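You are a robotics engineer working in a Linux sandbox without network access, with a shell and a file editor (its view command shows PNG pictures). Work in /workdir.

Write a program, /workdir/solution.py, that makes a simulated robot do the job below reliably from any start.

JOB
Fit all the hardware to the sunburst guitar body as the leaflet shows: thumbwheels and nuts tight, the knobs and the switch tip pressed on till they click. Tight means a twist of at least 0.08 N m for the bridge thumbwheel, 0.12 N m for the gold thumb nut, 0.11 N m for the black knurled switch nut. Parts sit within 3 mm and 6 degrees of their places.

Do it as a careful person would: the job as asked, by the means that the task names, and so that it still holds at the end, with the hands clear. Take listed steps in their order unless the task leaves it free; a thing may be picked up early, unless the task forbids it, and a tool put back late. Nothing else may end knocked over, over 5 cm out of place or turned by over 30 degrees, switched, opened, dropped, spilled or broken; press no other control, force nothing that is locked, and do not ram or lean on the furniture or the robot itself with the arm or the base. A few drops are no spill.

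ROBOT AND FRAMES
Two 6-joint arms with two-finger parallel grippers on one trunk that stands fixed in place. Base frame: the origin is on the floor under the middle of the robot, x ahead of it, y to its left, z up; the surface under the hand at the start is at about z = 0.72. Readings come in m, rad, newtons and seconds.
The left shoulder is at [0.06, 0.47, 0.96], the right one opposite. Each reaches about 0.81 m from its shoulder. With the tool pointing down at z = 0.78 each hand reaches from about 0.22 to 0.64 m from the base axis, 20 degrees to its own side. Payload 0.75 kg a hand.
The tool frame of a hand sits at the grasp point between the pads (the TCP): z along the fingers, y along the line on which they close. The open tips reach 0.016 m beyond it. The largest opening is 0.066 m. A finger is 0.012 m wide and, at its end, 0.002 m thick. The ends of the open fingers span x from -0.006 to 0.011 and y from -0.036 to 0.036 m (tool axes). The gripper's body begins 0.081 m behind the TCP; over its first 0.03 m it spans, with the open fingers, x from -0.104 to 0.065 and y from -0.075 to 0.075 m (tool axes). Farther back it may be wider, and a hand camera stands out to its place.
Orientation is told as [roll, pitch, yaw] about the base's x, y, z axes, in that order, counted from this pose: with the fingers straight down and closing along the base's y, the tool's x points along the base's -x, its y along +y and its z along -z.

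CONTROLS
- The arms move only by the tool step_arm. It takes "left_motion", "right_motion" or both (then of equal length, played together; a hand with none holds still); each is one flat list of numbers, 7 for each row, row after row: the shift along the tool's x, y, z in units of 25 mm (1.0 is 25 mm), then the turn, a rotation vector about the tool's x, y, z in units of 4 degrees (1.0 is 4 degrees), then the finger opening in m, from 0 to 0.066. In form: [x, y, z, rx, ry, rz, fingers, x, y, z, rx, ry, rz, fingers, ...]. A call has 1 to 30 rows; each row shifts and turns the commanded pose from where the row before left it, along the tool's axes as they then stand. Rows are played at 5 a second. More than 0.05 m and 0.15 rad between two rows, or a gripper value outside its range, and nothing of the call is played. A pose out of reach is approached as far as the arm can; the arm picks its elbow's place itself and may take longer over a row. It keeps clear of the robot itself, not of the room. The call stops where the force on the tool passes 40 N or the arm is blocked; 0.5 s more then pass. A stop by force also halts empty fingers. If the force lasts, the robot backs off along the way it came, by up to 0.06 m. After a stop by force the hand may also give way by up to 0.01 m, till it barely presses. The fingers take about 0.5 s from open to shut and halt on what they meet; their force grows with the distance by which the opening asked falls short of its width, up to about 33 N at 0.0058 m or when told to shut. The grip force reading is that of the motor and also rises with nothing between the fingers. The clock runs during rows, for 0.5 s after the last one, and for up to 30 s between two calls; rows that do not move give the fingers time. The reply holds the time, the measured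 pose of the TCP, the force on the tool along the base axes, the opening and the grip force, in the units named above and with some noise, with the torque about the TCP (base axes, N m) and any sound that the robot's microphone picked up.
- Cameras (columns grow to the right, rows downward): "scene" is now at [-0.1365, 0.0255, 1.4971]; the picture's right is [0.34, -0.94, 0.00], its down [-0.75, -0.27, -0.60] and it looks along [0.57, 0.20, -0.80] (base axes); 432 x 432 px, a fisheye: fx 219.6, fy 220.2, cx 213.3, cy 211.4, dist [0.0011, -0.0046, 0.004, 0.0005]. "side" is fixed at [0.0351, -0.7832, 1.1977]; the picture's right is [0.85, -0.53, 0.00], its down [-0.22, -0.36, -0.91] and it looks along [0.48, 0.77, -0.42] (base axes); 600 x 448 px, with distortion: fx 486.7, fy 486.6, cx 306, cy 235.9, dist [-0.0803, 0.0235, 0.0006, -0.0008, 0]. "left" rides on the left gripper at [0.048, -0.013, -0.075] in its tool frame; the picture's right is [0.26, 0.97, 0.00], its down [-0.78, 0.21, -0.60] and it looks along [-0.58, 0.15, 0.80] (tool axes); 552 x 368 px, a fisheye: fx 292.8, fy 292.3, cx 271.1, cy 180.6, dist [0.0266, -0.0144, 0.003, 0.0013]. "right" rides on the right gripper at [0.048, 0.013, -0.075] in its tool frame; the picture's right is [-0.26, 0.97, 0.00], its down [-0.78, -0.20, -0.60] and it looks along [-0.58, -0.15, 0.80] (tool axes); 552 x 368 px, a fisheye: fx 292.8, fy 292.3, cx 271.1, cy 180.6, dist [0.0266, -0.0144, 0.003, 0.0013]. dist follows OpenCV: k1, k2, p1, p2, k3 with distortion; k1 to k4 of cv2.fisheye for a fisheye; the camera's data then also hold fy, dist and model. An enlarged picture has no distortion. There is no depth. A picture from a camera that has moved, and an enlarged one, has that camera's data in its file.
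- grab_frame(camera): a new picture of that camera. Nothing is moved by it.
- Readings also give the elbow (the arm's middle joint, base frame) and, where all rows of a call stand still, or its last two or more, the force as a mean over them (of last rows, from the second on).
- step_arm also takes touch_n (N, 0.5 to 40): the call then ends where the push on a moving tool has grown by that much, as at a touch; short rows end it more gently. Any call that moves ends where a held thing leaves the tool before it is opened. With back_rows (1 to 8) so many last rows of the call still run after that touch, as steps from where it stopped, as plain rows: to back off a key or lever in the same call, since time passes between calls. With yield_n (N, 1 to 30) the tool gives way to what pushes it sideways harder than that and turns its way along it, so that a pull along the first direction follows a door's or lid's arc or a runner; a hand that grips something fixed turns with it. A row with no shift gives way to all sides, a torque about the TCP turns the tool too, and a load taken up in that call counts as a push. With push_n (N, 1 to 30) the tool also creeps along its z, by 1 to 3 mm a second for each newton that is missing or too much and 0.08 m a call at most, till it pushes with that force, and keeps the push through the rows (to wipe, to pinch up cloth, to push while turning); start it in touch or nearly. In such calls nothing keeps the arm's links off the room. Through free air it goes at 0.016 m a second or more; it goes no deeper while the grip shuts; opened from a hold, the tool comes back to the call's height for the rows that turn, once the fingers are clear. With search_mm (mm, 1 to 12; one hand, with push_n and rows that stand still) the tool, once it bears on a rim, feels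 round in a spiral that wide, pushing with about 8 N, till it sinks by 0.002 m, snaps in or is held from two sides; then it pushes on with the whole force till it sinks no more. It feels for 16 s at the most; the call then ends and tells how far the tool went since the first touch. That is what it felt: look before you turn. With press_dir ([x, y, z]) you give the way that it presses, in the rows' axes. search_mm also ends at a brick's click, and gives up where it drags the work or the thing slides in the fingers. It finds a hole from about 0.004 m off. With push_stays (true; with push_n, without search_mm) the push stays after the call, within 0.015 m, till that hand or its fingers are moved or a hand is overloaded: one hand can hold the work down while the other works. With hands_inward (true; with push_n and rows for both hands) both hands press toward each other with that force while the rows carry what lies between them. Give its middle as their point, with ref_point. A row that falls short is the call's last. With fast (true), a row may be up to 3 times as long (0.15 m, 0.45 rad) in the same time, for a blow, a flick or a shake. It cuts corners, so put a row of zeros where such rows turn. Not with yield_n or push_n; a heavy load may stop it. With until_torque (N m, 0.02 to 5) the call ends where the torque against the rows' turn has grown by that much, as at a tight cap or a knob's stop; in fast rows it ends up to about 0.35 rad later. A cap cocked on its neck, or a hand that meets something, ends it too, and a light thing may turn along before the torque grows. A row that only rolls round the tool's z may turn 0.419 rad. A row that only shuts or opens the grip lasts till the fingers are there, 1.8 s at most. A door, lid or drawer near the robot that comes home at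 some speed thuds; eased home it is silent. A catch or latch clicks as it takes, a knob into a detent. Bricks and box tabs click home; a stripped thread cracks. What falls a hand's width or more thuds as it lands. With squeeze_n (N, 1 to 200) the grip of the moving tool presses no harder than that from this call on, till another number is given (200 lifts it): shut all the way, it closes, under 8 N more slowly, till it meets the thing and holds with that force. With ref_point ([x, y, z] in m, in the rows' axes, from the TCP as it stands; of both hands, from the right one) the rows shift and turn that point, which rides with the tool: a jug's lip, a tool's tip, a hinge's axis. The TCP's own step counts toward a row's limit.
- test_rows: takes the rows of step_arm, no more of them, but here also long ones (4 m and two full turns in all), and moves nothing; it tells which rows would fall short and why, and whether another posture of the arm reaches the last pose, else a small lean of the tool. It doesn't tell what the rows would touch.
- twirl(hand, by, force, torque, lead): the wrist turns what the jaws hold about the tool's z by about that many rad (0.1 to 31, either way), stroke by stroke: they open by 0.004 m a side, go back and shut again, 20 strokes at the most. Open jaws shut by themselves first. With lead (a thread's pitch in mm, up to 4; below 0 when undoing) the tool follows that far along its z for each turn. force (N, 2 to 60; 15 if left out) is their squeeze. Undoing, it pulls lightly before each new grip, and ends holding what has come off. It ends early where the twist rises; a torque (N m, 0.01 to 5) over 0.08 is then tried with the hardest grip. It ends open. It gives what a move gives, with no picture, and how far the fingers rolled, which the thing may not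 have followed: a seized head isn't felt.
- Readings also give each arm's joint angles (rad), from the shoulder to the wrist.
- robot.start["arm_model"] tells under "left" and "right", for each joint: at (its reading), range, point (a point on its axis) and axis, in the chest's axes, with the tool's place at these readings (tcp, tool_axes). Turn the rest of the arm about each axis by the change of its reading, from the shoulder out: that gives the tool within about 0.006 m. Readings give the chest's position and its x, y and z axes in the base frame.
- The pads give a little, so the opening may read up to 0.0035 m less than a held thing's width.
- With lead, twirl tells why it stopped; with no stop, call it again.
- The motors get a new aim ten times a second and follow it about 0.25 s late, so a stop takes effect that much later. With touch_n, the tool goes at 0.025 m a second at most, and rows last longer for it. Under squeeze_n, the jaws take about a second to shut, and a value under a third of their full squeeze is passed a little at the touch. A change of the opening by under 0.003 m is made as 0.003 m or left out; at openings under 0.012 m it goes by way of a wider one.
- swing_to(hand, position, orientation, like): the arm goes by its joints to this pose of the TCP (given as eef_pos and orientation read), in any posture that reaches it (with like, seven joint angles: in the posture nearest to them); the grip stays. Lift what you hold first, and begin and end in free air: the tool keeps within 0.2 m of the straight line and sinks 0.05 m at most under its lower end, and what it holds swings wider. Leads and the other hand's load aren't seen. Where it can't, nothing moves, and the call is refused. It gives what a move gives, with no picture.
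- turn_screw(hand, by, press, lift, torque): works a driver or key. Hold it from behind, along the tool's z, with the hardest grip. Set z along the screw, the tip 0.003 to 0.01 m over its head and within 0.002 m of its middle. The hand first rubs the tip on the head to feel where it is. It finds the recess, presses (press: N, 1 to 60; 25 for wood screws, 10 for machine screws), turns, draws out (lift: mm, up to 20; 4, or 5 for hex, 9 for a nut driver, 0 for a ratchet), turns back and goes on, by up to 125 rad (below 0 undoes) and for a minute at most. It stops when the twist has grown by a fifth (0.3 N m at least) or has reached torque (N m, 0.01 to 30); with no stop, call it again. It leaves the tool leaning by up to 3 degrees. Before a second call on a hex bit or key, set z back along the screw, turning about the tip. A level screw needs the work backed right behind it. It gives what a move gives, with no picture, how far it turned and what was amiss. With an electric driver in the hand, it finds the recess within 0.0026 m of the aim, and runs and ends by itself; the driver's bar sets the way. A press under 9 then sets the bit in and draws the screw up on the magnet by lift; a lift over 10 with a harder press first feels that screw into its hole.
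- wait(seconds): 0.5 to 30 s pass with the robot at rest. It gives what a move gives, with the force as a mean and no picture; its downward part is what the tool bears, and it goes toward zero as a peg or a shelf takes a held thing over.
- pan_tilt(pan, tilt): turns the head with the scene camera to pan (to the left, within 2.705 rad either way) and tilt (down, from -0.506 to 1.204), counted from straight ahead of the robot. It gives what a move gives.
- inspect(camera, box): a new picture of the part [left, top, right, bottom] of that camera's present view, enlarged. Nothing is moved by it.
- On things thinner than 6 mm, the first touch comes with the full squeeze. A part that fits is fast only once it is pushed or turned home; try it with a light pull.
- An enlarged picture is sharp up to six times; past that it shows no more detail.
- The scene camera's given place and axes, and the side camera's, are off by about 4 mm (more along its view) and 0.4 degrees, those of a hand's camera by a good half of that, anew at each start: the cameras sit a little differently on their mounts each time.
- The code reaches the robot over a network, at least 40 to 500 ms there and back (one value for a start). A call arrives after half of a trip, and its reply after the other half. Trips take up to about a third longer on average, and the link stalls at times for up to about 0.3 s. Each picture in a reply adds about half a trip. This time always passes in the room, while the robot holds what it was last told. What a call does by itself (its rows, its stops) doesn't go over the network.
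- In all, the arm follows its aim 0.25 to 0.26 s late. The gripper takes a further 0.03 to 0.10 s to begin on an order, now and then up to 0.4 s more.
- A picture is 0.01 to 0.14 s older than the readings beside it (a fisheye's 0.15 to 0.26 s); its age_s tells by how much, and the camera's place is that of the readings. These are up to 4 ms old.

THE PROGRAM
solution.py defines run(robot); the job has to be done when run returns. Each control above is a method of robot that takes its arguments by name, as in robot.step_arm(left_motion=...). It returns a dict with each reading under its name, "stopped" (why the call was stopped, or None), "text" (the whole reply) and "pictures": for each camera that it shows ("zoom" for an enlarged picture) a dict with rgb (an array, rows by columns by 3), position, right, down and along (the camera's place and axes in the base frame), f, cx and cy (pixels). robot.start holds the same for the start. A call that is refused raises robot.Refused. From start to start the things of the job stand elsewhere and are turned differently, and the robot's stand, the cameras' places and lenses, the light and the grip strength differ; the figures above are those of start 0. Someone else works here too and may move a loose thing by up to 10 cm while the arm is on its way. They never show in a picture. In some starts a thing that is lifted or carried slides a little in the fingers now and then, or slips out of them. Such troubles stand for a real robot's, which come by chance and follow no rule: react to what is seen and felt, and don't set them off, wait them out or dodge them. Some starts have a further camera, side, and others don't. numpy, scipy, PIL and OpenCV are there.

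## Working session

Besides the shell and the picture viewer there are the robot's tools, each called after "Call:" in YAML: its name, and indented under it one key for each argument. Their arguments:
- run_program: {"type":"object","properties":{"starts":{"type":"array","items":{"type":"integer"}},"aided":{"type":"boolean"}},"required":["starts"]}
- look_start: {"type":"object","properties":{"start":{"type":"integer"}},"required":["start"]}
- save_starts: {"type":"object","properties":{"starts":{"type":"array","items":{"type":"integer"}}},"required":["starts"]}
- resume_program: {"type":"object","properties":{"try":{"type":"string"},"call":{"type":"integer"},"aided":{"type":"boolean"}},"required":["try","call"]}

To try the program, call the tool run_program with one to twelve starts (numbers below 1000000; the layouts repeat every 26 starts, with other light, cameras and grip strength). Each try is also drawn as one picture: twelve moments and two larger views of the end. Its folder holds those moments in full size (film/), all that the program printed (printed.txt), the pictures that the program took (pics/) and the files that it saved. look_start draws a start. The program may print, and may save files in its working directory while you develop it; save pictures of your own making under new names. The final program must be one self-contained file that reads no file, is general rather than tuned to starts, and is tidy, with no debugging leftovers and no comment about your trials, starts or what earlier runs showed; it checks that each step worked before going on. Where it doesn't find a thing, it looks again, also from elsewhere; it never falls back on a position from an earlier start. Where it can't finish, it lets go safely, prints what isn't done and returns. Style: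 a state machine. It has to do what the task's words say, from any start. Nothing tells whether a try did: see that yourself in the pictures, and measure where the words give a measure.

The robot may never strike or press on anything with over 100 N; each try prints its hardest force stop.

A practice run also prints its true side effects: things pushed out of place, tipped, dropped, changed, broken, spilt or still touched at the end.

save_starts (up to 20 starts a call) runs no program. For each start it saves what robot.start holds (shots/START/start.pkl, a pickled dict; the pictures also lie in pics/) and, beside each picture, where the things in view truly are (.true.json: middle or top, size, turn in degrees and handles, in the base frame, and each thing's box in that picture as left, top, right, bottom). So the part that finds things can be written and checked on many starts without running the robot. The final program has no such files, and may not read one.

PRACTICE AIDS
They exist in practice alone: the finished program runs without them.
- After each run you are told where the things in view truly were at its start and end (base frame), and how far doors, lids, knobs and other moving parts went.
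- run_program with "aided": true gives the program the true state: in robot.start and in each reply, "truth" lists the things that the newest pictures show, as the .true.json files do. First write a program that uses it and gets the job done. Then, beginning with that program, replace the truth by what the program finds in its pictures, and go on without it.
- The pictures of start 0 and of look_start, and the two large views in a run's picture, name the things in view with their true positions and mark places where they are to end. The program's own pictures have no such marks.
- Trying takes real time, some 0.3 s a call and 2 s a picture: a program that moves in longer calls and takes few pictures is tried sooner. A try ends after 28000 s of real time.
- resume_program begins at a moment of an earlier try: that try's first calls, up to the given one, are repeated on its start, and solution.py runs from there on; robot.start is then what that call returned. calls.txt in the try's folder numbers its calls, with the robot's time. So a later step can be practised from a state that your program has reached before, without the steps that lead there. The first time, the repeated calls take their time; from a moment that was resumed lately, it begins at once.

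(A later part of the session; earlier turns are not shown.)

```bash
cd /workdir; cat src/e_vision.py src/f_world.py
```

```text
# ---------------------------------------------------------------- vision

def features(rgb):
    """Redness, yellowness and brightness, scaled so that steps in each count about alike."""
    total = rgb.sum(-1) + 30
    return np.stack([3 * (rgb[..., 0] - rgb[..., 1]) / total, 6 * (rgb[..., 1] - rgb[..., 2]) / total,
                     0.35 * np.log(total / 400)], -1)


def sample(image, uv, border=cv2.BORDER_CONSTANT):
    grid = np.ascontiguousarray(uv.reshape(len(uv), -1, 2), np.float32)
    values = cv2.remap(image, grid, None, cv2.INTER_LINEAR, borderMode=border)
    return values.reshape(uv.shape[:-1] + image.shape[2:])


class View:
    """A picture with its lens, and the camera's pose as the robot reads it."""

    def __init__(self, picture, camera):
        self.camera = camera
        self.rgb = picture["rgb"]
        self.size = np.array(self.rgb.shape[1::-1])
        self.focus = np.array([picture["f"], picture.get("fy", picture["f"])], np.float32)
        self.centre = np.array([picture["cx"], picture["cy"]], np.float32)
        self.fisheye = [float(k) for k in picture["dist"]] if picture.get("model") == "fisheye" else None
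        u, _, v = np.linalg.svd(np.array([picture["right"], picture["down"], picture["along"]]).T)
        self.read = pose(u @ v, picture["position"])
        self.joints, self.gap = None, 0.0
        self.tint(1.0)

    def tint(self, balance):
        self.smooth = cv2.GaussianBlur(self.rgb.astype(np.float32) * np.float32(balance), (0, 0), 0.8)
        self.maps = {}

    def bend(self, angle):
        k, square = self.fisheye, angle * angle
        return 1 + square * (k[0] + square * (k[1] + square * (k[2] + square * k[3])))

    def project(self, points):
        if self.fisheye:
            off = np.hypot(points[..., 0], points[..., 1]) + 1e-9
            angle = np.arctan2(off, points[..., 2])
            scale = angle * self.bend(np.minimum(angle, 1.5)) / off
        else:
            scale = 1 / np.maximum(points[..., 2], 1e-4)
        return points[..., :2] * scale[..., None] * self.focus + self.centre

    def rays(self, uv):
        xy = (uv - self.centre) / self.focus
        if not self.fisheye:
            return unit(np.concatenate([xy, np.ones(xy.shape[:-1] + (1,))], -1))
        angle = off = np.linalg.norm(xy, axis=-1, keepdims=True) + 1e-9
        for _ in range(5):
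            angle = off / self.bend(angle)
        return np.concatenate([xy * np.sin(angle) / off, np.cos(angle)], -1)

    def inside(self, uv, margin=3):
        return ((uv > margin) & (uv < self.size - 1 - margin)).all(-1)

    def pixel_map(self, kind, level):
        """Halved level times: the direction of edges as a doubled angle, or the likeness to a colour."""
        if (kind, level) not in self.maps:
            if level and kind != "features":
                found = cv2.pyrDown(self.pixel_map(kind, level - 1))
            elif kind == "features":
                found = features(self.smooth)
            elif kind == "edges":
                f = cv2.GaussianBlur(self.pixel_map("features", 0), (0, 0), 1.0)
                gx, gy = cv2.Sobel(f, -1, 1, 0, scale=0.5), cv2.Sobel(f, -1, 0, 1, scale=0.5)
                xx, xy, yy = dot(gx, gx), dot(gx, gy), dot(gy, gy)
                found = np.stack([xx - yy, 2 * xy], -1) / (xx + yy + 0.13 ** 2)[..., None]
            else:
                found = colour_likeness(self.pixel_map("features", 0), kind)
            self.maps[kind, level] = found.astype(np.float32)
        return self.maps[kind, level]

    def look_up(self, kind, level, uv):
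        return sample(self.pixel_map(kind, level), uv / 2 ** level)


class Sight:
    """A shape in a view. place(x) is its pose in the camera's frame for the state x."""

    def __init__(self, view, shape, place, screens=None, slack=0.08 * MM):
        self.view, self.shape, self.place, self.slack = view, shape, place, slack
        self.screens = screens or Solids()
        self.match = self.length = 0.0

    def motion(self, x, active):
        """How the shape moves in the camera's frame with each entry of the state."""
        back, D = inv(self.place(x)), np.zeros((6, len(x)))
        for i in active:
            moved = self.place(x + 1e-6 * (np.arange(len(x)) == i)) @ back
            D[:, i] = np.r_[moved[:3, 3], rotvec(moved)] / 1e-6
        return D

    def shown(self, T, points, margin):
        keep = np.flatnonzero(self.view.inside(self.view.project(points), margin))
        return keep[~Solids().add(self.shape.solids, T, -0.15 * MM).joined(self.screens).hide(points[keep])]

    def edges(self, T, margin=3):
        """Visible edge samples: points, pixels, normals and lengths in the picture, colour steps."""
        edges, R = self.shape.edges, T[:3, :3]
        points = carry(T, edges[:, :3])
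        tangent, a, b = (edges[:, i:i + 3] @ R.T for i in (3, 6, 9))
        ray, radius = unit(points), edges[:, 12]
        face_a, face_b = dot(a, ray), dot(b, ray)
        across = np.cross(ray, tangent)
        length = edges[:, 13] * np.linalg.norm(across, axis=1)
        silhouette = face_a * face_b < 0
        across = unit(across) * np.where(silhouette & (dot(across, a + b) > 0), 1, -1)[:, None]
        crease = (np.maximum(face_a, face_b) < -0.1) & (radius < 0.7 * MM)
        crease &= ~edges[:, 14:].any(1) | (face_a == face_b)
        out = np.where(crease[:, None], unit(a + b), across)
        bulge = 1 + 0.5 * radius ** 2 / dot(points, points)
        points = points + out * (radius * bulge)[:, None]
        keep = np.flatnonzero(crease | silhouette)
        keep = keep[self.shown(T, points[keep], margin)]
        points, across = points[keep], across[keep]
        self.kept = keep  #D
        uv = self.view.project(points)
        along = (self.view.project(points + 1e-5 * np.cross(ray[keep], across)) - uv) / 1e-5
        normal = unit(np.c_[along[:, 1], -along[:, 0]])
        return points, uv, normal, length[keep] * np.linalg.norm(along, axis=1), edges[keep, 14:]

    def patches(self, T, margin=3):
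        """Visible patches: points, areas in square pixels, colours."""
        patches = self.shape.patches
        points = carry(T, patches[:, :3])
        facing = -dot(patches[:, 3:6] @ T[:3, :3].T, unit(points))
        keep = np.flatnonzero(facing > 0.05)
        keep = keep[self.shown(T, points[keep], margin)]
        area = patches[:, 6] * facing * self.view.focus[0] ** 2 / dot(points, points)
        return points[keep], area[keep], patches[keep, 7].astype(int)

    def quality(self, x):
        """The share of the edges that were found, with a bonus for patches that have their colours."""
        points, area, colours = self.patches(self.place(x))
        if not len(points):
            return self.match
        f = features(sample(self.view.smooth, self.view.project(points)))
        coloured = sum(colour_likeness(f[colours == c], c) @ area[colours == c] for c in set(colours))
        return self.match + 0.6 * coloured / area.sum()

    def measure(self, x, reach):
        """Finds the colour steps within reach of each edge sample, along its normal."""
        points, uv, normal, length, contrast = self.edges(self.place(x))
        self.length, self.match = length.sum(), 0.0
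        if len(points) < 4:
            return False
        here = dot(uv, normal)
        slope = np.stack([dot(self.view.project(points + e), normal) - here for e in np.eye(3) * 1e-6], 1) / 1e-6
        self.rows, self.pivot = np.hstack([slope, np.cross(points, slope)]), points.mean(0)
        self.noise = np.hypot(0.5, self.slack * np.linalg.norm(slope, axis=1))
        self.share, self.lengths = np.minimum(length / 5, 1), length
        steps = np.arange(-reach - 3, reach + 3.1, 0.75)
        sideways = np.c_[-normal[:, 1], normal[:, 0]] * np.clip(length / 3, 0.7, 2.5)[:, None]
        line = uv[:, None] + steps[:, None] * normal[:, None]
        profile = sum(sample(self.view.smooth, line + k * sideways[:, None], cv2.BORDER_REPLICATE)
                      for k in (-1, 0, 1)) / 3
        f = features(profile)
        change = f[:, 4:] - f[:, :-4]
        strength = np.where(contrast.any(1)[:, None], dot(change, unit(contrast)[:, None]),
                            np.linalg.norm(change, axis=-1))
        peak = np.zeros_like(strength)
        peak[:, 2:-2] = np.where((strength[:, 2:-2] >= strength[:, 1:-3]) & (strength[:, 2:-2] > strength[:, 3:-1]),
                                 strength[:, 2:-2], 0)
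        best = np.argsort(-peak, axis=1)[:, :4]
        index = np.arange(len(points))[:, None]
        found = np.maximum(peak[index, best] - 0.03, 0)
        self.strength = found ** 2 / (found ** 2 + 0.08 ** 2)
        middle = np.clip(best, 2, peak.shape[1] - 3) + 2
        window = middle[..., None] + np.arange(-2, 3)
        jump = profile[index, middle + 2] - profile[index, middle - 2]
        rise = dot(profile[index[..., None], window + 1] - profile[index[..., None], window - 1], jump[:, :, None])
        rise = np.maximum(rise - 0.4 * rise.max(-1, keepdims=True), 0) + 1e-9
        self.offsets = dot(rise, steps[window]) / rise.sum(-1)
        self.drawn = uv, normal  #D
        return True

    def evidence(self, twist, width):
        """Information and pull on the shape's twist, from the steps near where the edges are expected."""
        miss = self.offsets - (self.rows @ twist)[:, None]
        sigma = np.hypot(width, self.noise)
        weight = self.strength * np.exp(-0.5 * (miss / sigma[:, None]) ** 2)
        total = weight.sum(1)
        target = dot(weight, self.offsets) / (total + 1e-9)
        weighted = self.rows.T * (self.share * total / (total + 0.25) / (self.noise ** 2 + 0.25 * width ** 2))
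        self.hits = (self.strength * np.exp(-0.5 * (miss / (1.3 * self.noise[:, None])) ** 2)).max(1)
        self.match = self.hits @ self.lengths / self.length
        about = np.eye(6)
        about[:3, 3:] = np.cross(np.eye(3), self.pivot)
        floor = about @ spread(0.5 * self.slack / MM, 0.02) @ about.T
        information = weighted @ self.rows
        damp = np.linalg.inv(np.eye(6) + information @ floor)
        return damp @ information, damp @ weighted @ target


def refine(sights, mean, cov, start=None, reaches=(7, 4)):
    """Updates a Gaussian state so that the sights' edges lie on the steps in their pictures."""
    x, identity = (mean if start is None else start).copy(), np.eye(len(mean))
    motions = [sight.motion(x, np.flatnonzero(np.diag(cov))) for sight in sights]
    gain = identity
    for reach in reaches:
        seen = [(sight, D) for sight, D in zip(sights, motions) if sight.measure(x, reach)]
        step = np.zeros(len(x))
        for width in reach * np.array([0.5, 0.35, 0.22, 0.12, 0.06]):
            information, pull = 0 * identity, np.zeros(len(x))
            for sight, D in seen:
                H, g = sight.evidence(D @ step, width)
                information, pull = information + D.T @ H @ D, pull + D.T @ g
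            gain = np.linalg.inv(identity + cov @ information)
            step = gain @ (cov @ pull + mean - x)
        x += step
    cov = gain @ cov
    return x, (cov + cov.T) / 2


def twisted(points, twists):
    """The points under each of many twists about the origin."""
    angle = np.linalg.norm(twists[:, 3:], axis=1)[:, None, None] + 1e-9
    K = np.cross(np.eye(3), twists[:, None, 3:]) / angle
    R = np.eye(3) + np.sin(angle) * K + (1 - np.cos(angle)) * K @ K
    return points.astype(np.float32) @ R.transpose(0, 2, 1).astype(np.float32) + twists[:, None, :3].astype(np.float32)


def search(sight, mean, cov, colour=1.0, tries=250):
    """Searches a Gaussian state, coarse to fine, for the place where a shape's edges and colours fit."""
    view, T = sight.view, sight.place(mean)
    points, uv, normal, length, _ = sight.edges(T, margin=-40)
    if len(points) < 4:
        return mean
    thin = slice(None, None, 1 + len(points) // 220)
    points, normal, length = points[thin], normal[thin], length[thin]
    doubled = np.c_[normal[:, 0] ** 2 - normal[:, 1] ** 2, 2 * normal.prod(1)] * (length / length.sum())[:, None]
    spots, area, colours = sight.patches(T, margin=-40)
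    thin = slice(None, None, 1 + len(spots) // 200)
    spots, area, colours = spots[thin], area[thin] / (area[thin].sum() + 1e-9), colours[thin]
    pivot, D = points.mean(0), sight.motion(mean, np.flatnonzero(np.diag(cov)))
    D[:3] += np.cross(D[3:].T, pivot).T
    values, vectors = np.linalg.eigh(D @ cov @ D.T)
    live = values > 1e-11
    basis, back = vectors[:, live] * np.sqrt(values[live]), vectors[:, live] / np.sqrt(values[live])
    cloud = np.vstack([points, spots]) - pivot
    random = np.random.default_rng(1)
    centre, root = np.zeros(live.sum()), np.eye(live.sum())
    for turn in range(9):
        draws = centre + random.standard_normal((tries * (3 if turn == 0 else 1), len(centre))) @ root.T
        draws[0] = centre
        moved = twisted(cloud, draws @ basis.T) + pivot.astype(np.float32)
        uv = view.project(moved)
        scatter = np.median(np.linalg.norm(uv[1:40, ::5] - uv[0, ::5], axis=-1))
        level = int(np.clip(math.log2(max(scatter, 1e-3) / 4), 0, 3))
        score = dot(view.look_up("edges", level, uv[:, :len(points)]), doubled).sum(1) * 1.5 ** level
        for kind in np.unique(colours) if colour else ():
            these = np.flatnonzero(colours == kind)
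            score += colour * view.look_up(kind, level, uv[:, len(points) + these]) @ area[these]
        score -= 0.004 * dot(draws, draws)
        elite = draws[np.argsort(-score)[:tries // 10]]
        centre = elite[:6].mean(0)
        root = np.linalg.cholesky(0.8 * (elite - centre).T @ (elite - centre) / len(elite) + 0.2 * root @ root.T)
        if scatter < 2.5:
            break
    return mean + cov @ D.T @ back @ centre


# ---------------------------------------------------------------- what is known of the world

class World:
    """One Gaussian estimate of the arms' and cameras' errors, the board, the body and the part in hand."""

    PLAY = 2.2e-3

    def __init__(self, start):
        chest = np.array(start["chest position"])
        self.chain = {side: Chain(start["arm_model"][side], chest) for side in SIDES}
        self.wide = {camera: View(start["pictures"][camera], camera) for camera in (*SIDES, "scene")}
        self.mount = {side: inv(tool_reading(start, side)) @ self.wide[side].read for side in SIDES}
        mount = [2.5 * MM] * 3 + [0.3 * DEG] * 3
        blocks = {"head": [4 * MM] * 3 + [0.5 * DEG] * 3, "board": [0.08, 0.08, 3 * MM, 1.0 * DEG],
                  "body": [0.08, 0.08, 1.0 * DEG], "part": [0.0] * 6}
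        for side in SIDES:
            blocks.update({(side, "offset"): np.array([1.5, 1.5, 1.5, 2.5, 2.5, 2.5]) * DEG,
                           (side, "play"): [self.PLAY] * 6, (side, "mount"): mount})
        ends = np.cumsum([len(b) for b in blocks.values()])
        self.at = {name: slice(end - len(b), end) for (name, b), end in zip(blocks.items(), ends)}
        self.x, self.cov = np.zeros(ends[-1]), np.diag(np.concatenate(list(blocks.values())) ** 2)
        self.x[self.at["board"]] = 0.5, 0.02, 0.729, 0
        self.x[self.at["body"]] = 0.5 + BODY_OFFSET[0] * MM, 0.02 + BODY_OFFSET[1] * MM, 0
        for i in (0, 1):
            a, b = self.at["board"].start + i, self.at["body"].start + i
            self.cov[a, b] = self.cov[b, a] = 0.08 ** 2 - 0.5 * (4 * MM) ** 2
        self.board_shape, self.body_shape, self.fittings = board_shape(), body_shape(), fittings_shape()
        self.body_solids = body_solids()
        self.parts, self.tracked, self.joints = [], None, {}

    def board(self, x=None):
        *place, turn = (self.x if x is None else x)[self.at["board"]]
        return pose(rot_z(turn), place)

    def body(self, x=None):
        x = self.x if x is None else x
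        *place, turn = x[self.at["body"]]
        return pose(rot_z(turn), (*place, x[self.at["board"]][2] + BODY_TOP * MM))

    def support(self, points, margin=0):
        """The height of table, board, mat or body under points, each grown sideways by a margin (mm)."""
        board, body = self.board(), self.body()
        flat = abs(carry(inv(board), points)[:, :2]) / MM - margin
        level = np.select([(flat < MAT_HALF).all(1), (flat < BOARD_HALF).all(1)], [MAT_THICK, 0], -BOARD_THICK)
        cell = np.clip(carry(inv(body), points)[:, :2] / MM + 300.5, 0, 599).astype(int)
        return np.maximum(board[2, 3] + level * MM, body[2, 3] + body_relief(max(margin, 0))[cell[:, 1], cell[:, 0]])

    def settled(self, kind, T):
        """A part's pose, raised or lowered until it touches what lies under it."""
        points = carry(T, kind.skin)
        return shift(z=(self.support(points) - points[:, 2]).max()) @ T

    def offsets(self, side, x=None):
        x = self.x if x is None else x
        return x[self.at[side, "offset"]] + x[self.at[side, "play"]]

    def tool(self, side, joints, x=None):
        """The true pose of a hand for the joint angles that it reads."""
        return self.chain[side].forward(joints + self.offsets(side, x))

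    def lens(self, side, x=None):
        """The true pose of a hand's camera in its tool frame."""
        return self.mount[side] @ nudge((self.x if x is None else x)[self.at[side, "mount"]])

    def eye(self, view, x=None):
        if view.camera == "scene":
            return view.read @ nudge((self.x if x is None else x)[self.at["head"]])
        return self.tool(view.camera, view.joints, x) @ self.lens(view.camera, x)

    def view(self, picture, camera, gap=0.0):
        view = View(picture, camera)
        if camera != "scene":
            view.joints, view.gap = self.chain[camera].inverse(view.read @ inv(self.mount[camera])), gap
        return view

    def loosen(self, name, deviations):
        block = self.at[name]
        self.cov[block, block] += np.diag(np.square(deviations))

    def moved(self, side, change):
        """Joints that have moved have lost part of their former play."""
        keep = np.ones(len(self.x))
        block = self.at[side, "play"]
        keep[block] = np.exp(-np.abs(change).sum() / 0.6) * np.where(abs(change) > 1e-3, 0.97, 1)
        self.x *= keep
        self.cov *= np.outer(keep, keep)
        self.loosen((side, "play"), self.PLAY * np.sqrt(1 - keep[block] ** 2))

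    def frame(self, name, x=None):
        if name in SIDES:
            return self.tool(name, self.joints[name], x)
        return self.board(x) if name == "board" else self.body(x)

    def pose_of(self, part):
        return self.frame(part.parent) @ part.local

    def loose(self, kind=None):
        return [part for part in self.parts if not part.fitted and kind in (None, part.kind)]

    def track(self, part, cov, parent=None):
        """Makes a part the one that is estimated, with a covariance in its own axes."""
        if parent:
            part.parent, part.local = parent, inv(self.frame(parent)) @ self.pose_of(part)
        block, self.tracked = self.at["part"], part
        self.cov[block], self.cov[:, block] = 0, 0
        self.cov[block, block] = part.kind.visible(cov)

    def seen_from(self, view, name, x=None):
        """A frame's pose in the camera of a view."""
        if name == view.camera:
            return inv(self.lens(name, x))
        return inv(self.eye(view, x)) @ self.frame(name, x)

    def screens(self, view, but=None, margin=1.2 * MM, parts=None):
        """What may hide things in a view: the fingers and the parts."""
        screens = Solids()
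        if view.camera != "scene":
            screens.add(fingers_shape(round(view.gap / MM)).solids, inv(self.lens(view.camera)), margin)
        axis = view.rays(view.size / 2)
        field = math.acos((view.rays(np.array([(0, 0), (1, 0), (0, 1), (1, 1)]) * view.size) @ axis).min())
        frames = {name: self.seen_from(view, name) for name in {part.parent for part in self.parts}}
        for part in self.parts if parts is None else parts:
            T = frames[part.parent] @ part.local
            middle = carry(T, part.kind.middle)
            near = math.acos(unit(middle) @ axis) < field + 1.3 * part.kind.radius / np.linalg.norm(middle)
            if part is not but and near:
                screens.add([part.kind.hull], T, margin if but is None else 0.3 * margin)
        return screens

    def fixed_sights(self, view):
        """The body, its fittings and the board as far as the view shows them, the longest first."""
        screens, body = self.screens(view), self.seen_from(view, "body")
        on_body = lambda x: self.seen_from(view, "body", x)
        standing = Solids().add(self.fittings.solids, body, 1 * MM)
        bulk = Solids().add(self.body_solids, body, 6 * MM)
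        sights = [Sight(view, self.body_shape, on_body, screens.joined(standing), 0.3 * MM),
                  Sight(view, self.board_shape, lambda x: self.seen_from(view, "board", x),
                        screens.joined(bulk), 0.6 * MM)]
        if view.focus[0] > 3000 * np.linalg.norm(body[:3, 3]):
            sights.append(Sight(view, self.fittings, on_body, screens, 0.1 * MM))
        lengths = [sight.edges(sight.place(self.x))[3].sum() for sight in sights]
        return [sights[i] for i in np.argsort(lengths)[::-1] if lengths[i] > 60]

    def part_sight(self, view):
        part = self.tracked
        screens = self.screens(view, but=part)
        if part.parent != "board":
            body = self.seen_from(view, "body")
            screens.add(self.fittings.solids + self.body_solids, body, 0.3 * MM)
        place = lambda x: self.seen_from(view, part.parent, x) @ part.local @ nudge(x[self.at["part"]])
        return Sight(view, part.kind.shape, place, screens)

    def doubt(self, sight, cov):
        """By how many pixels a sight's edges may lie off where they are expected."""
        points = sight.edges(sight.place(self.x))[0]
        if len(points) < 4:
            return 0.0
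        D = sight.motion(self.x, np.flatnonzero(np.diag(cov)))
        cov, worst = D @ cov @ D.T, 0.0
        for point in points[::1 + len(points) // 5]:
            across = np.cross(np.eye(3), unit(point))
            rows = across @ np.hstack([np.eye(3), np.cross(np.eye(3), point).T])
            worst = max(worst, math.sqrt(np.trace(rows @ cov @ rows.T)) / np.linalg.norm(point))
        return worst * sight.view.focus[0]

    def fit(self, sights, cov):
        """The state that lays the sights' edges on their pictures; the first one leads the search."""
        doubt = self.doubt(sights[0], cov)
        start = search(sights[0], self.x, cov, 0.6) if doubt > 5 else None
        x, cov = refine(sights, self.x, cov, start, (12, 7, 4) if doubt > 5 else (8, 4))
        note_update(self, sights, doubt, x)  #D
        return x, cov

    def accept(self, x, cov):
        if self.tracked:
            self.tracked.local = self.tracked.local @ nudge(x[self.at["part"]])
        x[self.at["part"]] = 0
        self.x, self.cov = x, cov

    def update(self, sights):
        """Takes in those sights that are borne out; tells whether any is."""
        while sights:
            estimate = self.fit(sights, self.cov)
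            good = [sight for sight in sights if sight.match >= 0.33]
            if len(good) == len(sights):
                self.accept(*estimate)
                return True
            sights = good or sights[1:]
        return False

    def follow(self, sight, jumps):
        """Takes in a sight of the tracked part, allowing for ever larger jumps until it fits well."""
        best, block = (0.0, None), self.at["part"]
        for rank, jump in enumerate(jumps):
            cov = self.cov.copy()
            cov[block, block] += self.tracked.kind.visible(jump)
            estimate = self.fit([sight], cov)
            if sight.match - 0.05 * rank > best[0]:
                best = sight.match - 0.05 * rank, estimate
            if best[0] > 0.6:
                break
        sight.match = best[0]
        self.tracked.quality = sight.quality(best[1][0]) if best[1] else 0.0
        if best[0] > 0.36:
            self.accept(*best[1])
        return best[0] > 0.36

    def find_body(self, sight):
        """Looks for the body farther and farther from where it was; tells whether it is found."""
        block = self.at["body"]
        starts = [(0, 0, 3), (0, 0, 12)] + [(x, y, 22) for x in (0, -55, 55) for y in (0, -55, 55)]
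        for x, y, doubt in starts:
            mean, cov = self.x.copy(), self.cov.copy()
            mean[block] += x * MM, y * MM, 0
            cov[block, block] += np.diag([doubt * MM, doubt * MM, 0.4 * doubt * DEG]) ** 2
            estimate = refine([sight], mean, cov, search(sight, mean, cov), (12, 7, 4))
            if sight.match > 0.5 and sight.length > 400:
                trace("BODY moved", (estimate[0] - self.x)[block] * 1e3, sight.match)  #D
                self.accept(*estimate)
                return True
        trace("BODY not found")  #D
        return False

    def take_in(self, view, jumps=()):
        """Updates from what is fixed in a view, then, given jumps, from the tracked part.

        Tells whether that part is seen or, without jumps, whether the body is not missing.
        """
        self.balance_colours(view)
        sights = self.fixed_sights(view)
        self.update(sights)
        missed = [s for s in sights if s.shape is self.body_shape and view.fisheye and s.length > 600 and s.match < 0.4]
        seen = not missed or self.find_body(missed[0])
        if jumps:
            sights.append(self.part_sight(view))
            seen = self.follow(sights[-1], jumps)
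        show(sights, self.x, self.tracked.kind.name if self.tracked else "")  #D
        return seen

    def balance_colours(self, view):
        """Undoes a picture's own white balance: by the board's wood, or else by the camera's last wide picture."""
        uv = (np.indices((16, 16)).reshape(2, -1).T + 0.5) / 16 * view.size
        rays, board = view.rays(uv), self.seen_from(view, "board")
        points = rays * (board[:3, 3] @ board[:3, 2] / np.minimum(rays @ board[:3, 2], -1e-3))[:, None]
        x, y = abs(carry(inv(board), points)[:, :2].T) / MM
        screens = self.screens(view).add(self.body_solids, self.seen_from(view, "body"), 5 * MM)
        wood = (x < BOARD_HALF[0] - 5) & (MAT_HALF[1] + 5 < y) & (y < BOARD_HALF[1] - 5) & ~screens.hide(points)
        wide = self.wide[view.camera]
        if wood.sum() > (8 if view.fisheye else 30):
            view.tint(WOOD_RGB / np.maximum(np.median(sample(view.rgb, uv[wood]), 0), 10))
        elif not view.fisheye:
            view.tint((sample(wide.smooth, wide.project(rays)).mean(0) + 1) / (sample(view.rgb, uv).mean(0) + 1))
        if view.fisheye:
            self.wide[view.camera] = view

    def finger_sight(self, view):
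        return Sight(view, fingers_shape(view.gap / MM), lambda x: inv(self.lens(view.camera, x)), None, 0.15 * MM)
```

```bash
cd /workdir; cat src/g_arm.py src/h_find.py src/i_survey.py
```

```text
# ---------------------------------------------------------------- arms

SIDES = ("left", "right")
DOWN = np.diag([-1.0, 1.0, -1.0])
OPEN = 0.066


def tool_reading(reply, side):
    roll, pitch, yaw = reply[side + "_orientation"]
    return pose(rot_z(yaw) @ rot_y(pitch) @ rot((roll, 0, 0)) @ DOWN, reply[side + "_eef_pos"])


def hand_pose(point, bearing, tilt=0.0):
    """The tool at a point, its camera looking along a bearing, its fingers leaning that way by tilt."""
    return pose(rot_z(bearing) @ rot_y(-tilt) @ DOWN, point)


class Arm:
    """One arm. Its joints trail their command within a friction band, which the rows make up for.

    aim holds the joint angles that the present command gives in free air; lag is the command's lead on them.
    """

    def __init__(self, robot, world, side):
        self.robot, self.world, self.side, self.chain = robot, world, side, world.chain[side]
        self.joints = self.aim = self.chain.inverse(tool_reading(robot.start, side))
        self.lag, self.opening, self.load, self.heard = np.zeros(6), OPEN, None, ""
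        self.note(robot.start)

    def note(self, reply):
        joints = self.chain.inverse(tool_reading(reply, self.side))
        self.world.moved(self.side, joints - self.joints)
        self.joints = self.world.joints[self.side] = joints
        self.gap = reply[self.side + "_finger_gap"]
        self.heard += "".join(line for line in reply["text"].splitlines() if line.startswith("heard"))
        self.force, self.moment = (np.array(reply[self.side + name]) for name in ("_contact_force", "_moment"))  #D

    def tool(self):
        return self.world.tool(self.side, self.joints)

    def aimed(self):
        return self.world.tool(self.side, self.aim)

    def joints_for(self, T):
        return self.chain.inverse(T) - self.world.offsets(self.side)

    def bearing(self, point):
        return math.atan2(point[1] - self.chain.shoulder[1], point[0] - self.chain.shoulder[0])

    def rows(self, path):
        """Rows that lead the joints through a path, each joint pressed to the edge of its friction band."""
        rows, command = [], self.chain.forward(self.aim + self.lag)
        for goal in path:
            stretch, change = self.chain.stretch(command), goal - self.aim
            band = np.array([2.3, 2 + 21 * stretch, 10 - 11 * stretch, 2.2, 2.4, 2.2]) * 1e-3
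            if change.any():
                self.lag = np.clip(self.lag + band * change * abs(change) / 0.6e-3 ** 2, -band, band)
            self.aim, ahead = goal, self.chain.forward(goal + self.lag)
            step, command = inv(command) @ ahead, ahead
            rows += [*(step[:3, 3] / 0.025), *(rotvec(step) / (4 * DEG)), self.opening]
        return [round(float(value), 5) for value in rows]

    def play(self, path, opening=None, rest=0, touching=False, **options):
        """Runs a path of joint angles; tells whether it was ended by the torque that the options name.

        Unless the hand ends touching something, what it missed the path by is taken as the command's error.
        """
        self.opening = self.opening if opening is None else min(opening, OPEN)
        path, before = list(path) + [path[-1] if len(path) else self.aim] * rest, self.aim
        for first in range(0, len(path), 30):
            state = self.aim, self.lag
            try:
                reply = self.robot.step_arm(**{self.side + "_motion": self.rows(path[first:first + 30])}, **options)
            except self.robot.Refused as refusal:
                self.aim, self.lag = state
                raise Mishap(str(refusal)) from refusal
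            self.note(reply)
            note_play(self, reply, len(path), touching, options)  #D
            if reply["stopped"]:
                self.aim, self.lag = self.joints, np.zeros(6)
                if "until_torque" in options and "torque" in reply["stopped"]:
                    return True
                raise Mishap(reply["stopped"])
        if not touching:
            miss = np.linalg.norm(self.tool()[:3, 3] - self.aimed()[:3, 3])
            short = abs(self.aim - before).max() < 0.08 and miss < 2 * MM
            self.aim = self.aim + (0.6 if short else 1.0) * (self.joints - self.aim)
        if self.load and self.gap < self.load - 4.5 * MM:
            raise Mishap("the part has left the fingers")
        return False

    def close_on(self, width, least=None):
        """Shuts the fingers, and checks that they hold something of about that width."""
        self.play([], 0.0, rest=2, touching=True)
        if not (least or width) - 4.5 * MM < self.gap < width + 2.5 * MM:
            raise Mishap("the fingers closed on %.0f mm, not on %.0f mm" % (self.gap / MM, width / MM))
        self.load = least or width

    def let_go(self, opening):
        self.load = None
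        self.play([], opening, rest=1, touching=True)

    @staticmethod
    def shares(a, b, pace):
        """How far along a move each row gets; the last rows are shorter."""
        d = apart(a, b)
        count = max(np.linalg.norm(d[:3]) / pace, np.linalg.norm(d[3:]) / min(0.11, 4 * pace), 1)
        steps = np.ones(math.ceil(count))
        if count > 1.5:
            steps = np.r_[0.5, steps[1:], 0.5, 0.2]
        return np.cumsum(steps) / steps.sum()

    def line(self, goal, pace=0.03, start=None):
        """Joint angles along a straight move of the true tool."""
        start = self.aimed() if start is None else start
        return [self.joints_for(between(start, goal, share)) for share in self.shares(start, goal, pace)]

    def sweep(self, goal, start=None):
        """Joint angles along a move by the joints that neither sinks nor swings out far ahead."""
        start = self.aimed() if start is None else start
        a, b = self.chain.inverse(start), self.chain.inverse(goal)
        fine = [self.chain.forward(a + (b - a) * share) for share in np.linspace(0, 1, 9)]
        steps = np.array([apart(p, q) for p, q in zip(fine, fine[1:])])
        count = 8 * max(np.linalg.norm(steps[:, :3], axis=1).max() / 0.034, np.linalg.norm(steps[:, 3:], axis=1).max() / 0.115)
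        path = []
        for share in self.shares(shift(), shift(count * 0.03), 0.03):
            T = self.chain.forward(a + (b - a) * share)
            T[2, 3] = max(T[2, 3], start[2, 3] + share * (goal[2, 3] - start[2, 3]))
            T[0, 3] = np.clip(T[0, 3], min(start[0, 3], goal[0, 3]), max(start[0, 3], goal[0, 3], 0.5))
            path.append(self.joints_for(T))
        return path

    def go(self, goal, pace=0.03, **options):
        return self.play(self.line(goal, pace), **options)

    def picture(self, box=None):
        reply = self.robot.grab_frame(camera=self.side) if box is None else self.robot.inspect(camera=self.side, box=box)
        view = self.world.view(next(iter(reply["pictures"].values())), self.side, self.gap)
        keep_picture(view, self.world)  #D
        return view


# ---------------------------------------------------------------- finding parts

SURE = 0.56


def at_rest(T, sideways, turn):
    """The covariance, in its own axes, of a part that rests at T on something level."""
    level = np.kron(np.eye(2), T[:3, :3])
    return level.T @ spread(np.array([1, 1, 0.15]) * sideways, np.array([0.1, 0.1, 1]) * turn) @ level


class Tile:
    """A view to search for parts in, with its camera's place on the board and what hides things from it."""

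    def __init__(self, world, view):
        self.world, self.view = world, view
        self.place = inv(world.board()) @ world.eye(view)
        self.screens = world.screens(view, parts=[part for part in world.parts if part.fitted])
        self.screens.add(world.body_solids, world.seen_from(view, "body"), -1.5 * MM)

    def eye(self):
        return self.world.board() @ self.place


class Plan:
    """A tile redrawn as if from straight above, with 1 mm to the pixel at one height."""

    def __init__(self, tile, height, size=340):
        self.tile, eye, view = tile, tile.eye(), tile.view
        down, ray = pose(np.diag([1.0, -1.0, -1.0]), eye[:3, 3]), eye[:3, :3] @ view.rays(view.size / 2)
        self.centre = eye[:3, 3] + ray * (height - eye[2, 3]) / ray[2]
        middle = carry(inv(down), self.centre) / MM
        origin = size / 2 - middle[:2]
        grid = np.dstack([*(np.indices((size, size))[::-1] - origin[:, None, None]), np.full((size, size), middle[2])])
        uv = view.project(grid @ (inv(eye) @ down)[:3, :3].T)
        self.view = View({"rgb": sample(view.smooth, uv, cv2.BORDER_REPLICATE), "f": middle[2], "cx": origin[0],
                          "cy": origin[1], "right": down[:3, 0], "down": down[:3, 1], "along": down[:3, 2],
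                          "position": eye[:3, 3]}, "plan")
        points = carry(down, grid.reshape(-1, 3) * MM)
        ground = np.float32(tile.world.support(points).reshape(size, size) - height)
        self.view.pixel_map("edges", 0)[cv2.morphologyEx(ground, cv2.MORPH_GRADIENT, np.ones((7, 7))) > 0] *= 0.25
        backdrop = cv2.medianBlur(np.uint8(np.clip(self.view.smooth, 0, 255)), 51)
        off = (self.view.pixel_map("features", 0) - features(np.float32(backdrop))) / np.float32((0.09, 0.17, 0.13))
        self.foreground = 0.6 - np.exp(-0.5 * dot(off, off))
        self.free = np.uint8(view.inside(uv, 10) & (abs(ground) < 0.016) & (points[:, 0] > NEAR_EDGE).reshape(size, size))

    def occupy(self, kind, T):
        rim = cv2.convexHull(np.int32(self.view.project(carry(inv(self.view.read) @ T, kind.corners))))
        cv2.fillConvexPoly(self.free, rim, 0)

    def likeness(self, kind, T, level):
        """How well a part's edges and colours fit, for each shift of it from a pose at the centre."""
        view = self.view
        sight, T = Sight(view, kind.shape, None), inv(view.read) @ T
        _, uv, normal, length, _ = sight.edges(T)
        spots, area, colours = sight.patches(T)
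        weights = np.c_[normal[:, 0] ** 2 - normal[:, 1] ** 2, 2 * normal.prod(1)] * (length / length.sum())[:, None]
        layers = [(view.pixel_map("edges", level)[..., i], uv, weights[:, i]) for i in (0, 1)]
        layers += [(view.pixel_map(c, level), view.project(spots[colours == c]), 0.6 * area[colours == c] / area.sum())
                   for c in set(colours)]
        if kind.round:
            layers.append((self.foreground, view.project(spots), 0.4 * area / area.sum()))
        half, total = int((1.3 * kind.radius / MM + 8) / 2 ** level), 0.0
        for image, uv, weight in layers:
            kernel = np.zeros((2 * half + 1,) * 2, np.float32)
            cell = np.clip(np.round((uv - view.size / 2) / 2 ** level).astype(int) + half, 0, 2 * half)
            np.add.at(kernel, (cell[:, 1], cell[:, 0]), weight)
            total = total + cv2.filter2D(image, -1, kernel, borderType=cv2.BORDER_CONSTANT)
        return total

    def rough_poses(self, kind, leaning):
        """The poses at which a part with this lean fits best."""
        level = 0 if kind.round else 1
        turns = np.arange(0, 180, 6) if level else np.arange(0, 360, 15) if math.sin(leaning) > 0.5 else [0]
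        poses = [resting(kind, self.centre, turn * DEG, leaning) for turn in turns]
        scores = np.array([self.likeness(kind, T, level) for T in poses])
        best = scores.max(0) * self.free[::2 ** level, ::2 ** level]
        for _ in range(3 + 4 * kind.round):
            row, column = np.unravel_index(best.argmax(), best.shape)
            if best[row, column] < 0.36:
                break
            T = poses[scores[:, row, column].argmax()]
            step = (np.array([column, row]) * 2 ** level - self.view.size / 2) * (1, -1)
            yield shift(*(step * (self.view.read[2, 3] - T[2, 3] - kind.height) / self.view.focus)) @ T
            cv2.circle(best, (int(column), int(row)), int(kind.half[1] / MM * (0.5 if leaning else 1.5)) // 2 ** level, 0, -1)


def resting(kind, point, turn, leaning):
    """A part's pose with its middle over a point of a level surface."""
    T = pose(rot_z(turn) @ rot_y(leaning), point) @ shift(*-kind.middle)
    return shift(z=point[2] - carry(T, kind.skin)[:, 2].min()) @ T


def rest_guesses(world, kind, T, eye):
    """Ways for a part that is seen about at T to rest there, each with its covariance."""
    top = carry(T, kind.middle) + UP * (kind.height / 2 if lean(T) < 1 else 0)
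    bottom = carry(T, kind.skin)[:, 2].min()
    slid = lambda height: shift(*((eye - top) * (height - bottom) / (eye[2] - top[2]))) @ T
    heights = world.support(np.vstack([carry(T, kind.corners), carry(T, kind.middle)]))
    poses = [slid(height) for height in np.unique(heights)]
    if kind.name == "washer":
        poses.append(slid(heights[-1] + PEG_HEIGHT * MM))
    if 1 < lean(T) < 2:
        poses += [turned_about(P, carry(P, kind.middle), UP * math.pi) for P in poses]
    guesses = [(P, at_rest(P, 1.5, 8 if kind.round else 4)) for P in poses]
    if lean(T) < 1 and 4 * MM < np.ptp(heights) < 20 * MM:
        uphill = unit((heights[:-1] - heights[:-1].mean()) @ carry(T, kind.corners) * (1, 1, 0))
        high = slid(heights.max())
        for angle in (14, 30) if kind.round else (8, 20):
            tipped = turned_about(high, carry(high, kind.middle), np.cross(uphill, UP) * angle * DEG)
            guesses.append((world.settled(kind, tipped), spread(1.5, 6)))
    return guesses


def spill(sight, kind, x):
    """How much of what surrounds a part's outline has the part's own colour."""
    T = sight.place(x)
    rim = cv2.convexHull(np.float32(sight.view.project(carry(T, kind.skin))))[:, 0]
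    path = outline(rim[::1 + len(rim) // 12].astype(float), 2.5 * MM * sight.view.focus[0] / T[2, 3], 6.0)
    path = path[sight.view.inside(path[:, :2])]
    if not len(path):
        return 0.0
    f = features(sample(sight.view.smooth, path[:, :2]))
    return np.average(np.maximum(colour_likeness(f, kind.colour) - colour_likeness(f, WOOD), 0), weights=path[:, 4])


def oddness(world, kind, T):
    """How unlikely it is that a part rests in a pose: sunk in, afloat, overhanging or off its foot."""
    points, middle = carry(T, kind.skin), carry(T, kind.middle)[None]
    sunk = (world.support(points, -3) - points[:, 2]).max() > 3.5 * MM
    afloat = (points[:, 2] - world.support(points, 3)).min() > 3.5 * MM
    overhanging = lean(T) < 4 * DEG and T[2, 3] - world.support(middle, 4)[0] > 5 * MM
    return 0.15 * (sunk or (afloat or overhanging) and kind.name != "washer") + kind.unusual(lean(T))


class Find:
    """A part fitted to the tiles that show it, and how well it explains them."""

    def __init__(self, tiles, kind, T, cov):
        self.kind, self.pose, sights, shown = kind, T, [], []
        for tile in tiles:
            seen, at = inv(tile.eye()) @ T, 6 + 2 * len(sights)
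            if tile.view.inside(tile.view.project(seen[:3, 3]), -20):
                sight = Sight(tile.view, kind.shape, lambda x, seen=seen, at=at: shift(*x[at:at + 2]) @ seen @ nudge(x[:6]),
                              tile.screens, 0.15 * MM)
                share = sight.edges(seen)[3].sum() / Sight(tile.view, kind.shape, None).edges(seen, -300)[3].sum()
                if share > 0.55:
                    sights.append(sight)
                    shown.append(share ** 2)
        self.views, self.quality, self.merit = sum(shown), 0.0, -1.0
        if sights:
            prior = np.eye(6 + 2 * len(sights)) * (0.8 * MM) ** 2
            prior[:6, :6] = kind.visible(cov)
            x, _ = refine(sights, np.zeros(len(prior)), prior, None, (7, 4))
            fits = [sight.quality(x) - 0.6 * spill(sight, kind, x) for sight in sights]
            self.pose = T @ nudge(x[:6])
            self.quality = (np.dot(fits, shown) + 0.4 * 0.35) / (self.views + 0.4) - oddness(tiles[0].world, kind, self.pose)
            self.merit = (self.quality - 0.35) * kind.radius ** 0.4
            self.fits, self.sights, self.x = fits, sights, x  #D

    def overlaps(self, solids):
        inner = self.kind.middle + 0.6 * (np.vstack([self.kind.corners, self.kind.middle]) - self.kind.middle)
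        return solids.distance(carry(self.pose, inner)).min() < 0


def best_set(finds, wanted):
    """The finds that explain the most without overlapping, and without more of a kind than are wanted."""
    finds = sorted(finds, key=lambda find: -find.merit)
    hulls = [Solids().add([find.kind.hull], find.pose) for find in finds]
    clash = np.array([[find.overlaps(hull) for hull in hulls] for find in finds]).reshape(len(finds), len(finds))
    clash |= clash.T

    def greedy(chosen):
        for i, find in enumerate(finds):
            if sum(finds[j].kind is find.kind for j in chosen) < wanted[find.kind] and not clash[i, chosen].any():
                chosen.append(i)
        return chosen

    best = greedy([])
    for i, find in enumerate(finds):
        if i not in best and wanted[find.kind] > 0:
            other = greedy([i] + [j for j in best if not clash[i, j] and finds[j].kind is not find.kind])
            best = max(best, other, key=lambda chosen: sum(finds[j].merit for j in chosen))
    return [finds[i] for i in best]


def finds_of(kind, tiles, plans, thorough):
    """Fits a kind of part wherever a plan suggests it; if thorough, in every lean and after a finer search."""
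    world, leans = tiles[0].world, sorted(kind.leans, key=kind.unusual)
    for leaning, plan in [(leaning, plan) for leaning in (leans if thorough else leans[:1]) for plan in plans]:
        tile = plan.tile
        for T in plan.rough_poses(kind, leaning) if plan.free.mean() > 0.04 else ():
            if thorough and kind.round:
                seen = inv(tile.eye()) @ T
                sight = Sight(tile.view, kind.shape, lambda x: seen @ nudge(x), tile.screens)
                T = T @ nudge(search(sight, np.zeros(6), kind.visible(at_rest(T, 4 if leaning else 2.5, 10)), 0.6, 90))
            guesses = rest_guesses(world, kind, T, tile.eye()[:3, 3])
            if max(Find([tile], kind, *guess).quality for guess in guesses[:4]) > 0.33:
                find = max((Find(tiles, kind, *guess) for guess in guesses), key=lambda find: find.quality)
                for other in plans if find.quality > (0.76 if kind.radius < 0.02 else 0.58) and find.views > 1.3 else ():
                    other.occupy(kind, find.pose)
                yield find


def take_stock(world, tiles, kinds, thorough=False):
    """Searches tiles for some kinds of parts, and brings the world's loose parts up to date."""
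    plans = [Plan(tile, frame[2, 3]) for tile in tiles for frame in (world.board(), world.body())]
    finds = []
    for part in world.loose():
        T = part.find.pose = world.pose_of(part)
        again = Find(tiles, part.kind, T, at_rest(T, 1.5, 3))
        finds.append(again if again.views > 0.8 else part.find)
    for kind, T in [(part.kind, world.pose_of(part)) for part in world.parts if part.fitted] + [
            (find.kind, find.pose) for find in finds if find.kind not in kinds and find.quality > SURE]:
        for plan in plans:
            plan.occupy(kind, T)
    for kind in kinds:
        finds += finds_of(kind, tiles, plans, thorough)
    world.parts, world.tracked = [part for part in world.parts if part.fitted], None
    taken = Solids().add(world.fittings.solids, world.body(), 2 * MM)
    for part in world.parts:
        taken.add([part.kind.hull], world.pose_of(part))
    wanted = {kind: COUNTS[kind.name] - sum(part.kind is kind for part in world.parts) for kind in KINDS.values()}
    for find in best_set([find for find in finds if find.quality > 0.44 and not find.overlaps(taken)], wanted):
        parent = "body" if find.pose[2, 3] > world.body()[2, 3] - 0.02 else "board"
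        world.parts.append(Part(find.kind, parent, inv(world.frame(parent)) @ find.pose, find))
    world.finds = finds  #D


def doubtful(world):
    """The kinds of which too few parts have been found for sure."""
    sure = [part.kind for part in world.parts if part.fitted or part.find.quality > SURE]
    return [kind for kind in KINDS.values() if sure.count(kind) < COUNTS[kind.name]]


# ---------------------------------------------------------------- looking

def zoom_box(world, camera, eye, points, least=92, margin=1.15):
    """A square of a camera's picture that holds the points."""
    wide = world.wide[camera]
    uv = wide.project(carry(inv(eye), np.array(points)))
    low, high = uv.min(0), uv.max(0)
    side = int(np.clip(margin * (high - low).max(), least, wide.size.min()))
    corner = np.clip((low + high - side) / 2, 0, wide.size - side).astype(int)
    return [int(v) for v in (*corner, *(corner + side))]


def ball(centre, radius):
    return centre + radius * np.vstack([np.eye(3), -np.eye(3)])


class Head:
    def __init__(self, robot, world):
        self.robot, self.world = robot, world
        self.read = world.wide["scene"].read

    def turn_to(self, point):
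        away = point - self.read[:3, 3]
        pan, tilt = math.atan2(away[1], away[0]), math.atan2(-away[2], math.hypot(*away[:2]))
        self.robot.pan_tilt(pan=float(pan), tilt=float(min(tilt, 1.2)))
        self.world.loosen("head", [0.3 * MM] * 3 + [0.15 * DEG] * 3)
        return self.picture()

    def picture(self, points=None):
        if points is None:
            reply = self.robot.grab_frame(camera="scene")
        else:
            reply = self.robot.inspect(camera="scene", box=zoom_box(self.world, "scene", self.read, points, 72, 1.0))
        view = self.world.view(next(iter(reply["pictures"].values())), "scene")
        self.read = view.read
        keep_picture(view, self.world)  #D
        return view


def viewpoint(arm, point, distance, turn=0.0, tilt=0.0):
    """A pose in reach whose camera sees a point ahead of the fingers."""
    T = hand_pose(point, arm.bearing(point) + turn, tilt)
    T[:3, 3] -= T[:3, :3] @ (arm.world.mount[arm.side][:3, 3] + distance * unit(np.array([-0.3, 0, 1])))
    while arm.chain.stretch(T) > 0.57:
        T[:2, 3] += 0.01 * unit(arm.chain.shoulder[:2] - T[:2, 3])
    return T


def park_pose(arm):
    return hand_pose((0.33, math.copysign(0.62, arm.chain.shoulder[1]), 1.03), 0.0)


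def calibrate(arm):
    """Learns an arm's joint offsets and its camera's mount from the fingers and the body."""
    world, own = arm.world, math.copysign(1, arm.chain.shoulder[1])
    seen, views = 0, []
    for place, distance, turn, tilt in (((0, 0.07), 0.34, 0, 0), ((-0.02, 0.05), 0.27, 70, -10),
                                        ((0, 0.0), 0.24, -20, 28), ((-0.03, 0.1), 0.27, -80, -10),
                                        ((-0.05, 0.07), 0.25, 140, -20)):
        point = carry(world.body(), np.array([place[0], own * place[1], 0]))
        arm.play(arm.sweep(viewpoint(arm, point, distance, own * turn * DEG, tilt * DEG)), rest=1)
        seen += world.take_in(arm.picture())
        if not views:
            views.append(arm.picture([156, 50, 396, 290]))
            sights = [world.finger_sight(views[0])]
            world.update(sights)
            show(sights, world.x, "fingers")  #D
    trace(arm.side, "offsets", world.offsets(arm.side) / DEG, "mount", world.lens(arm.side)[:3, 3] / MM, world.x[world.at[arm.side, "mount"]] * 1e3, "board", world.x[world.at["board"]] * 1e3, "body", world.x[world.at["body"]] * 1e3)  #D
    return seen >= 3
```

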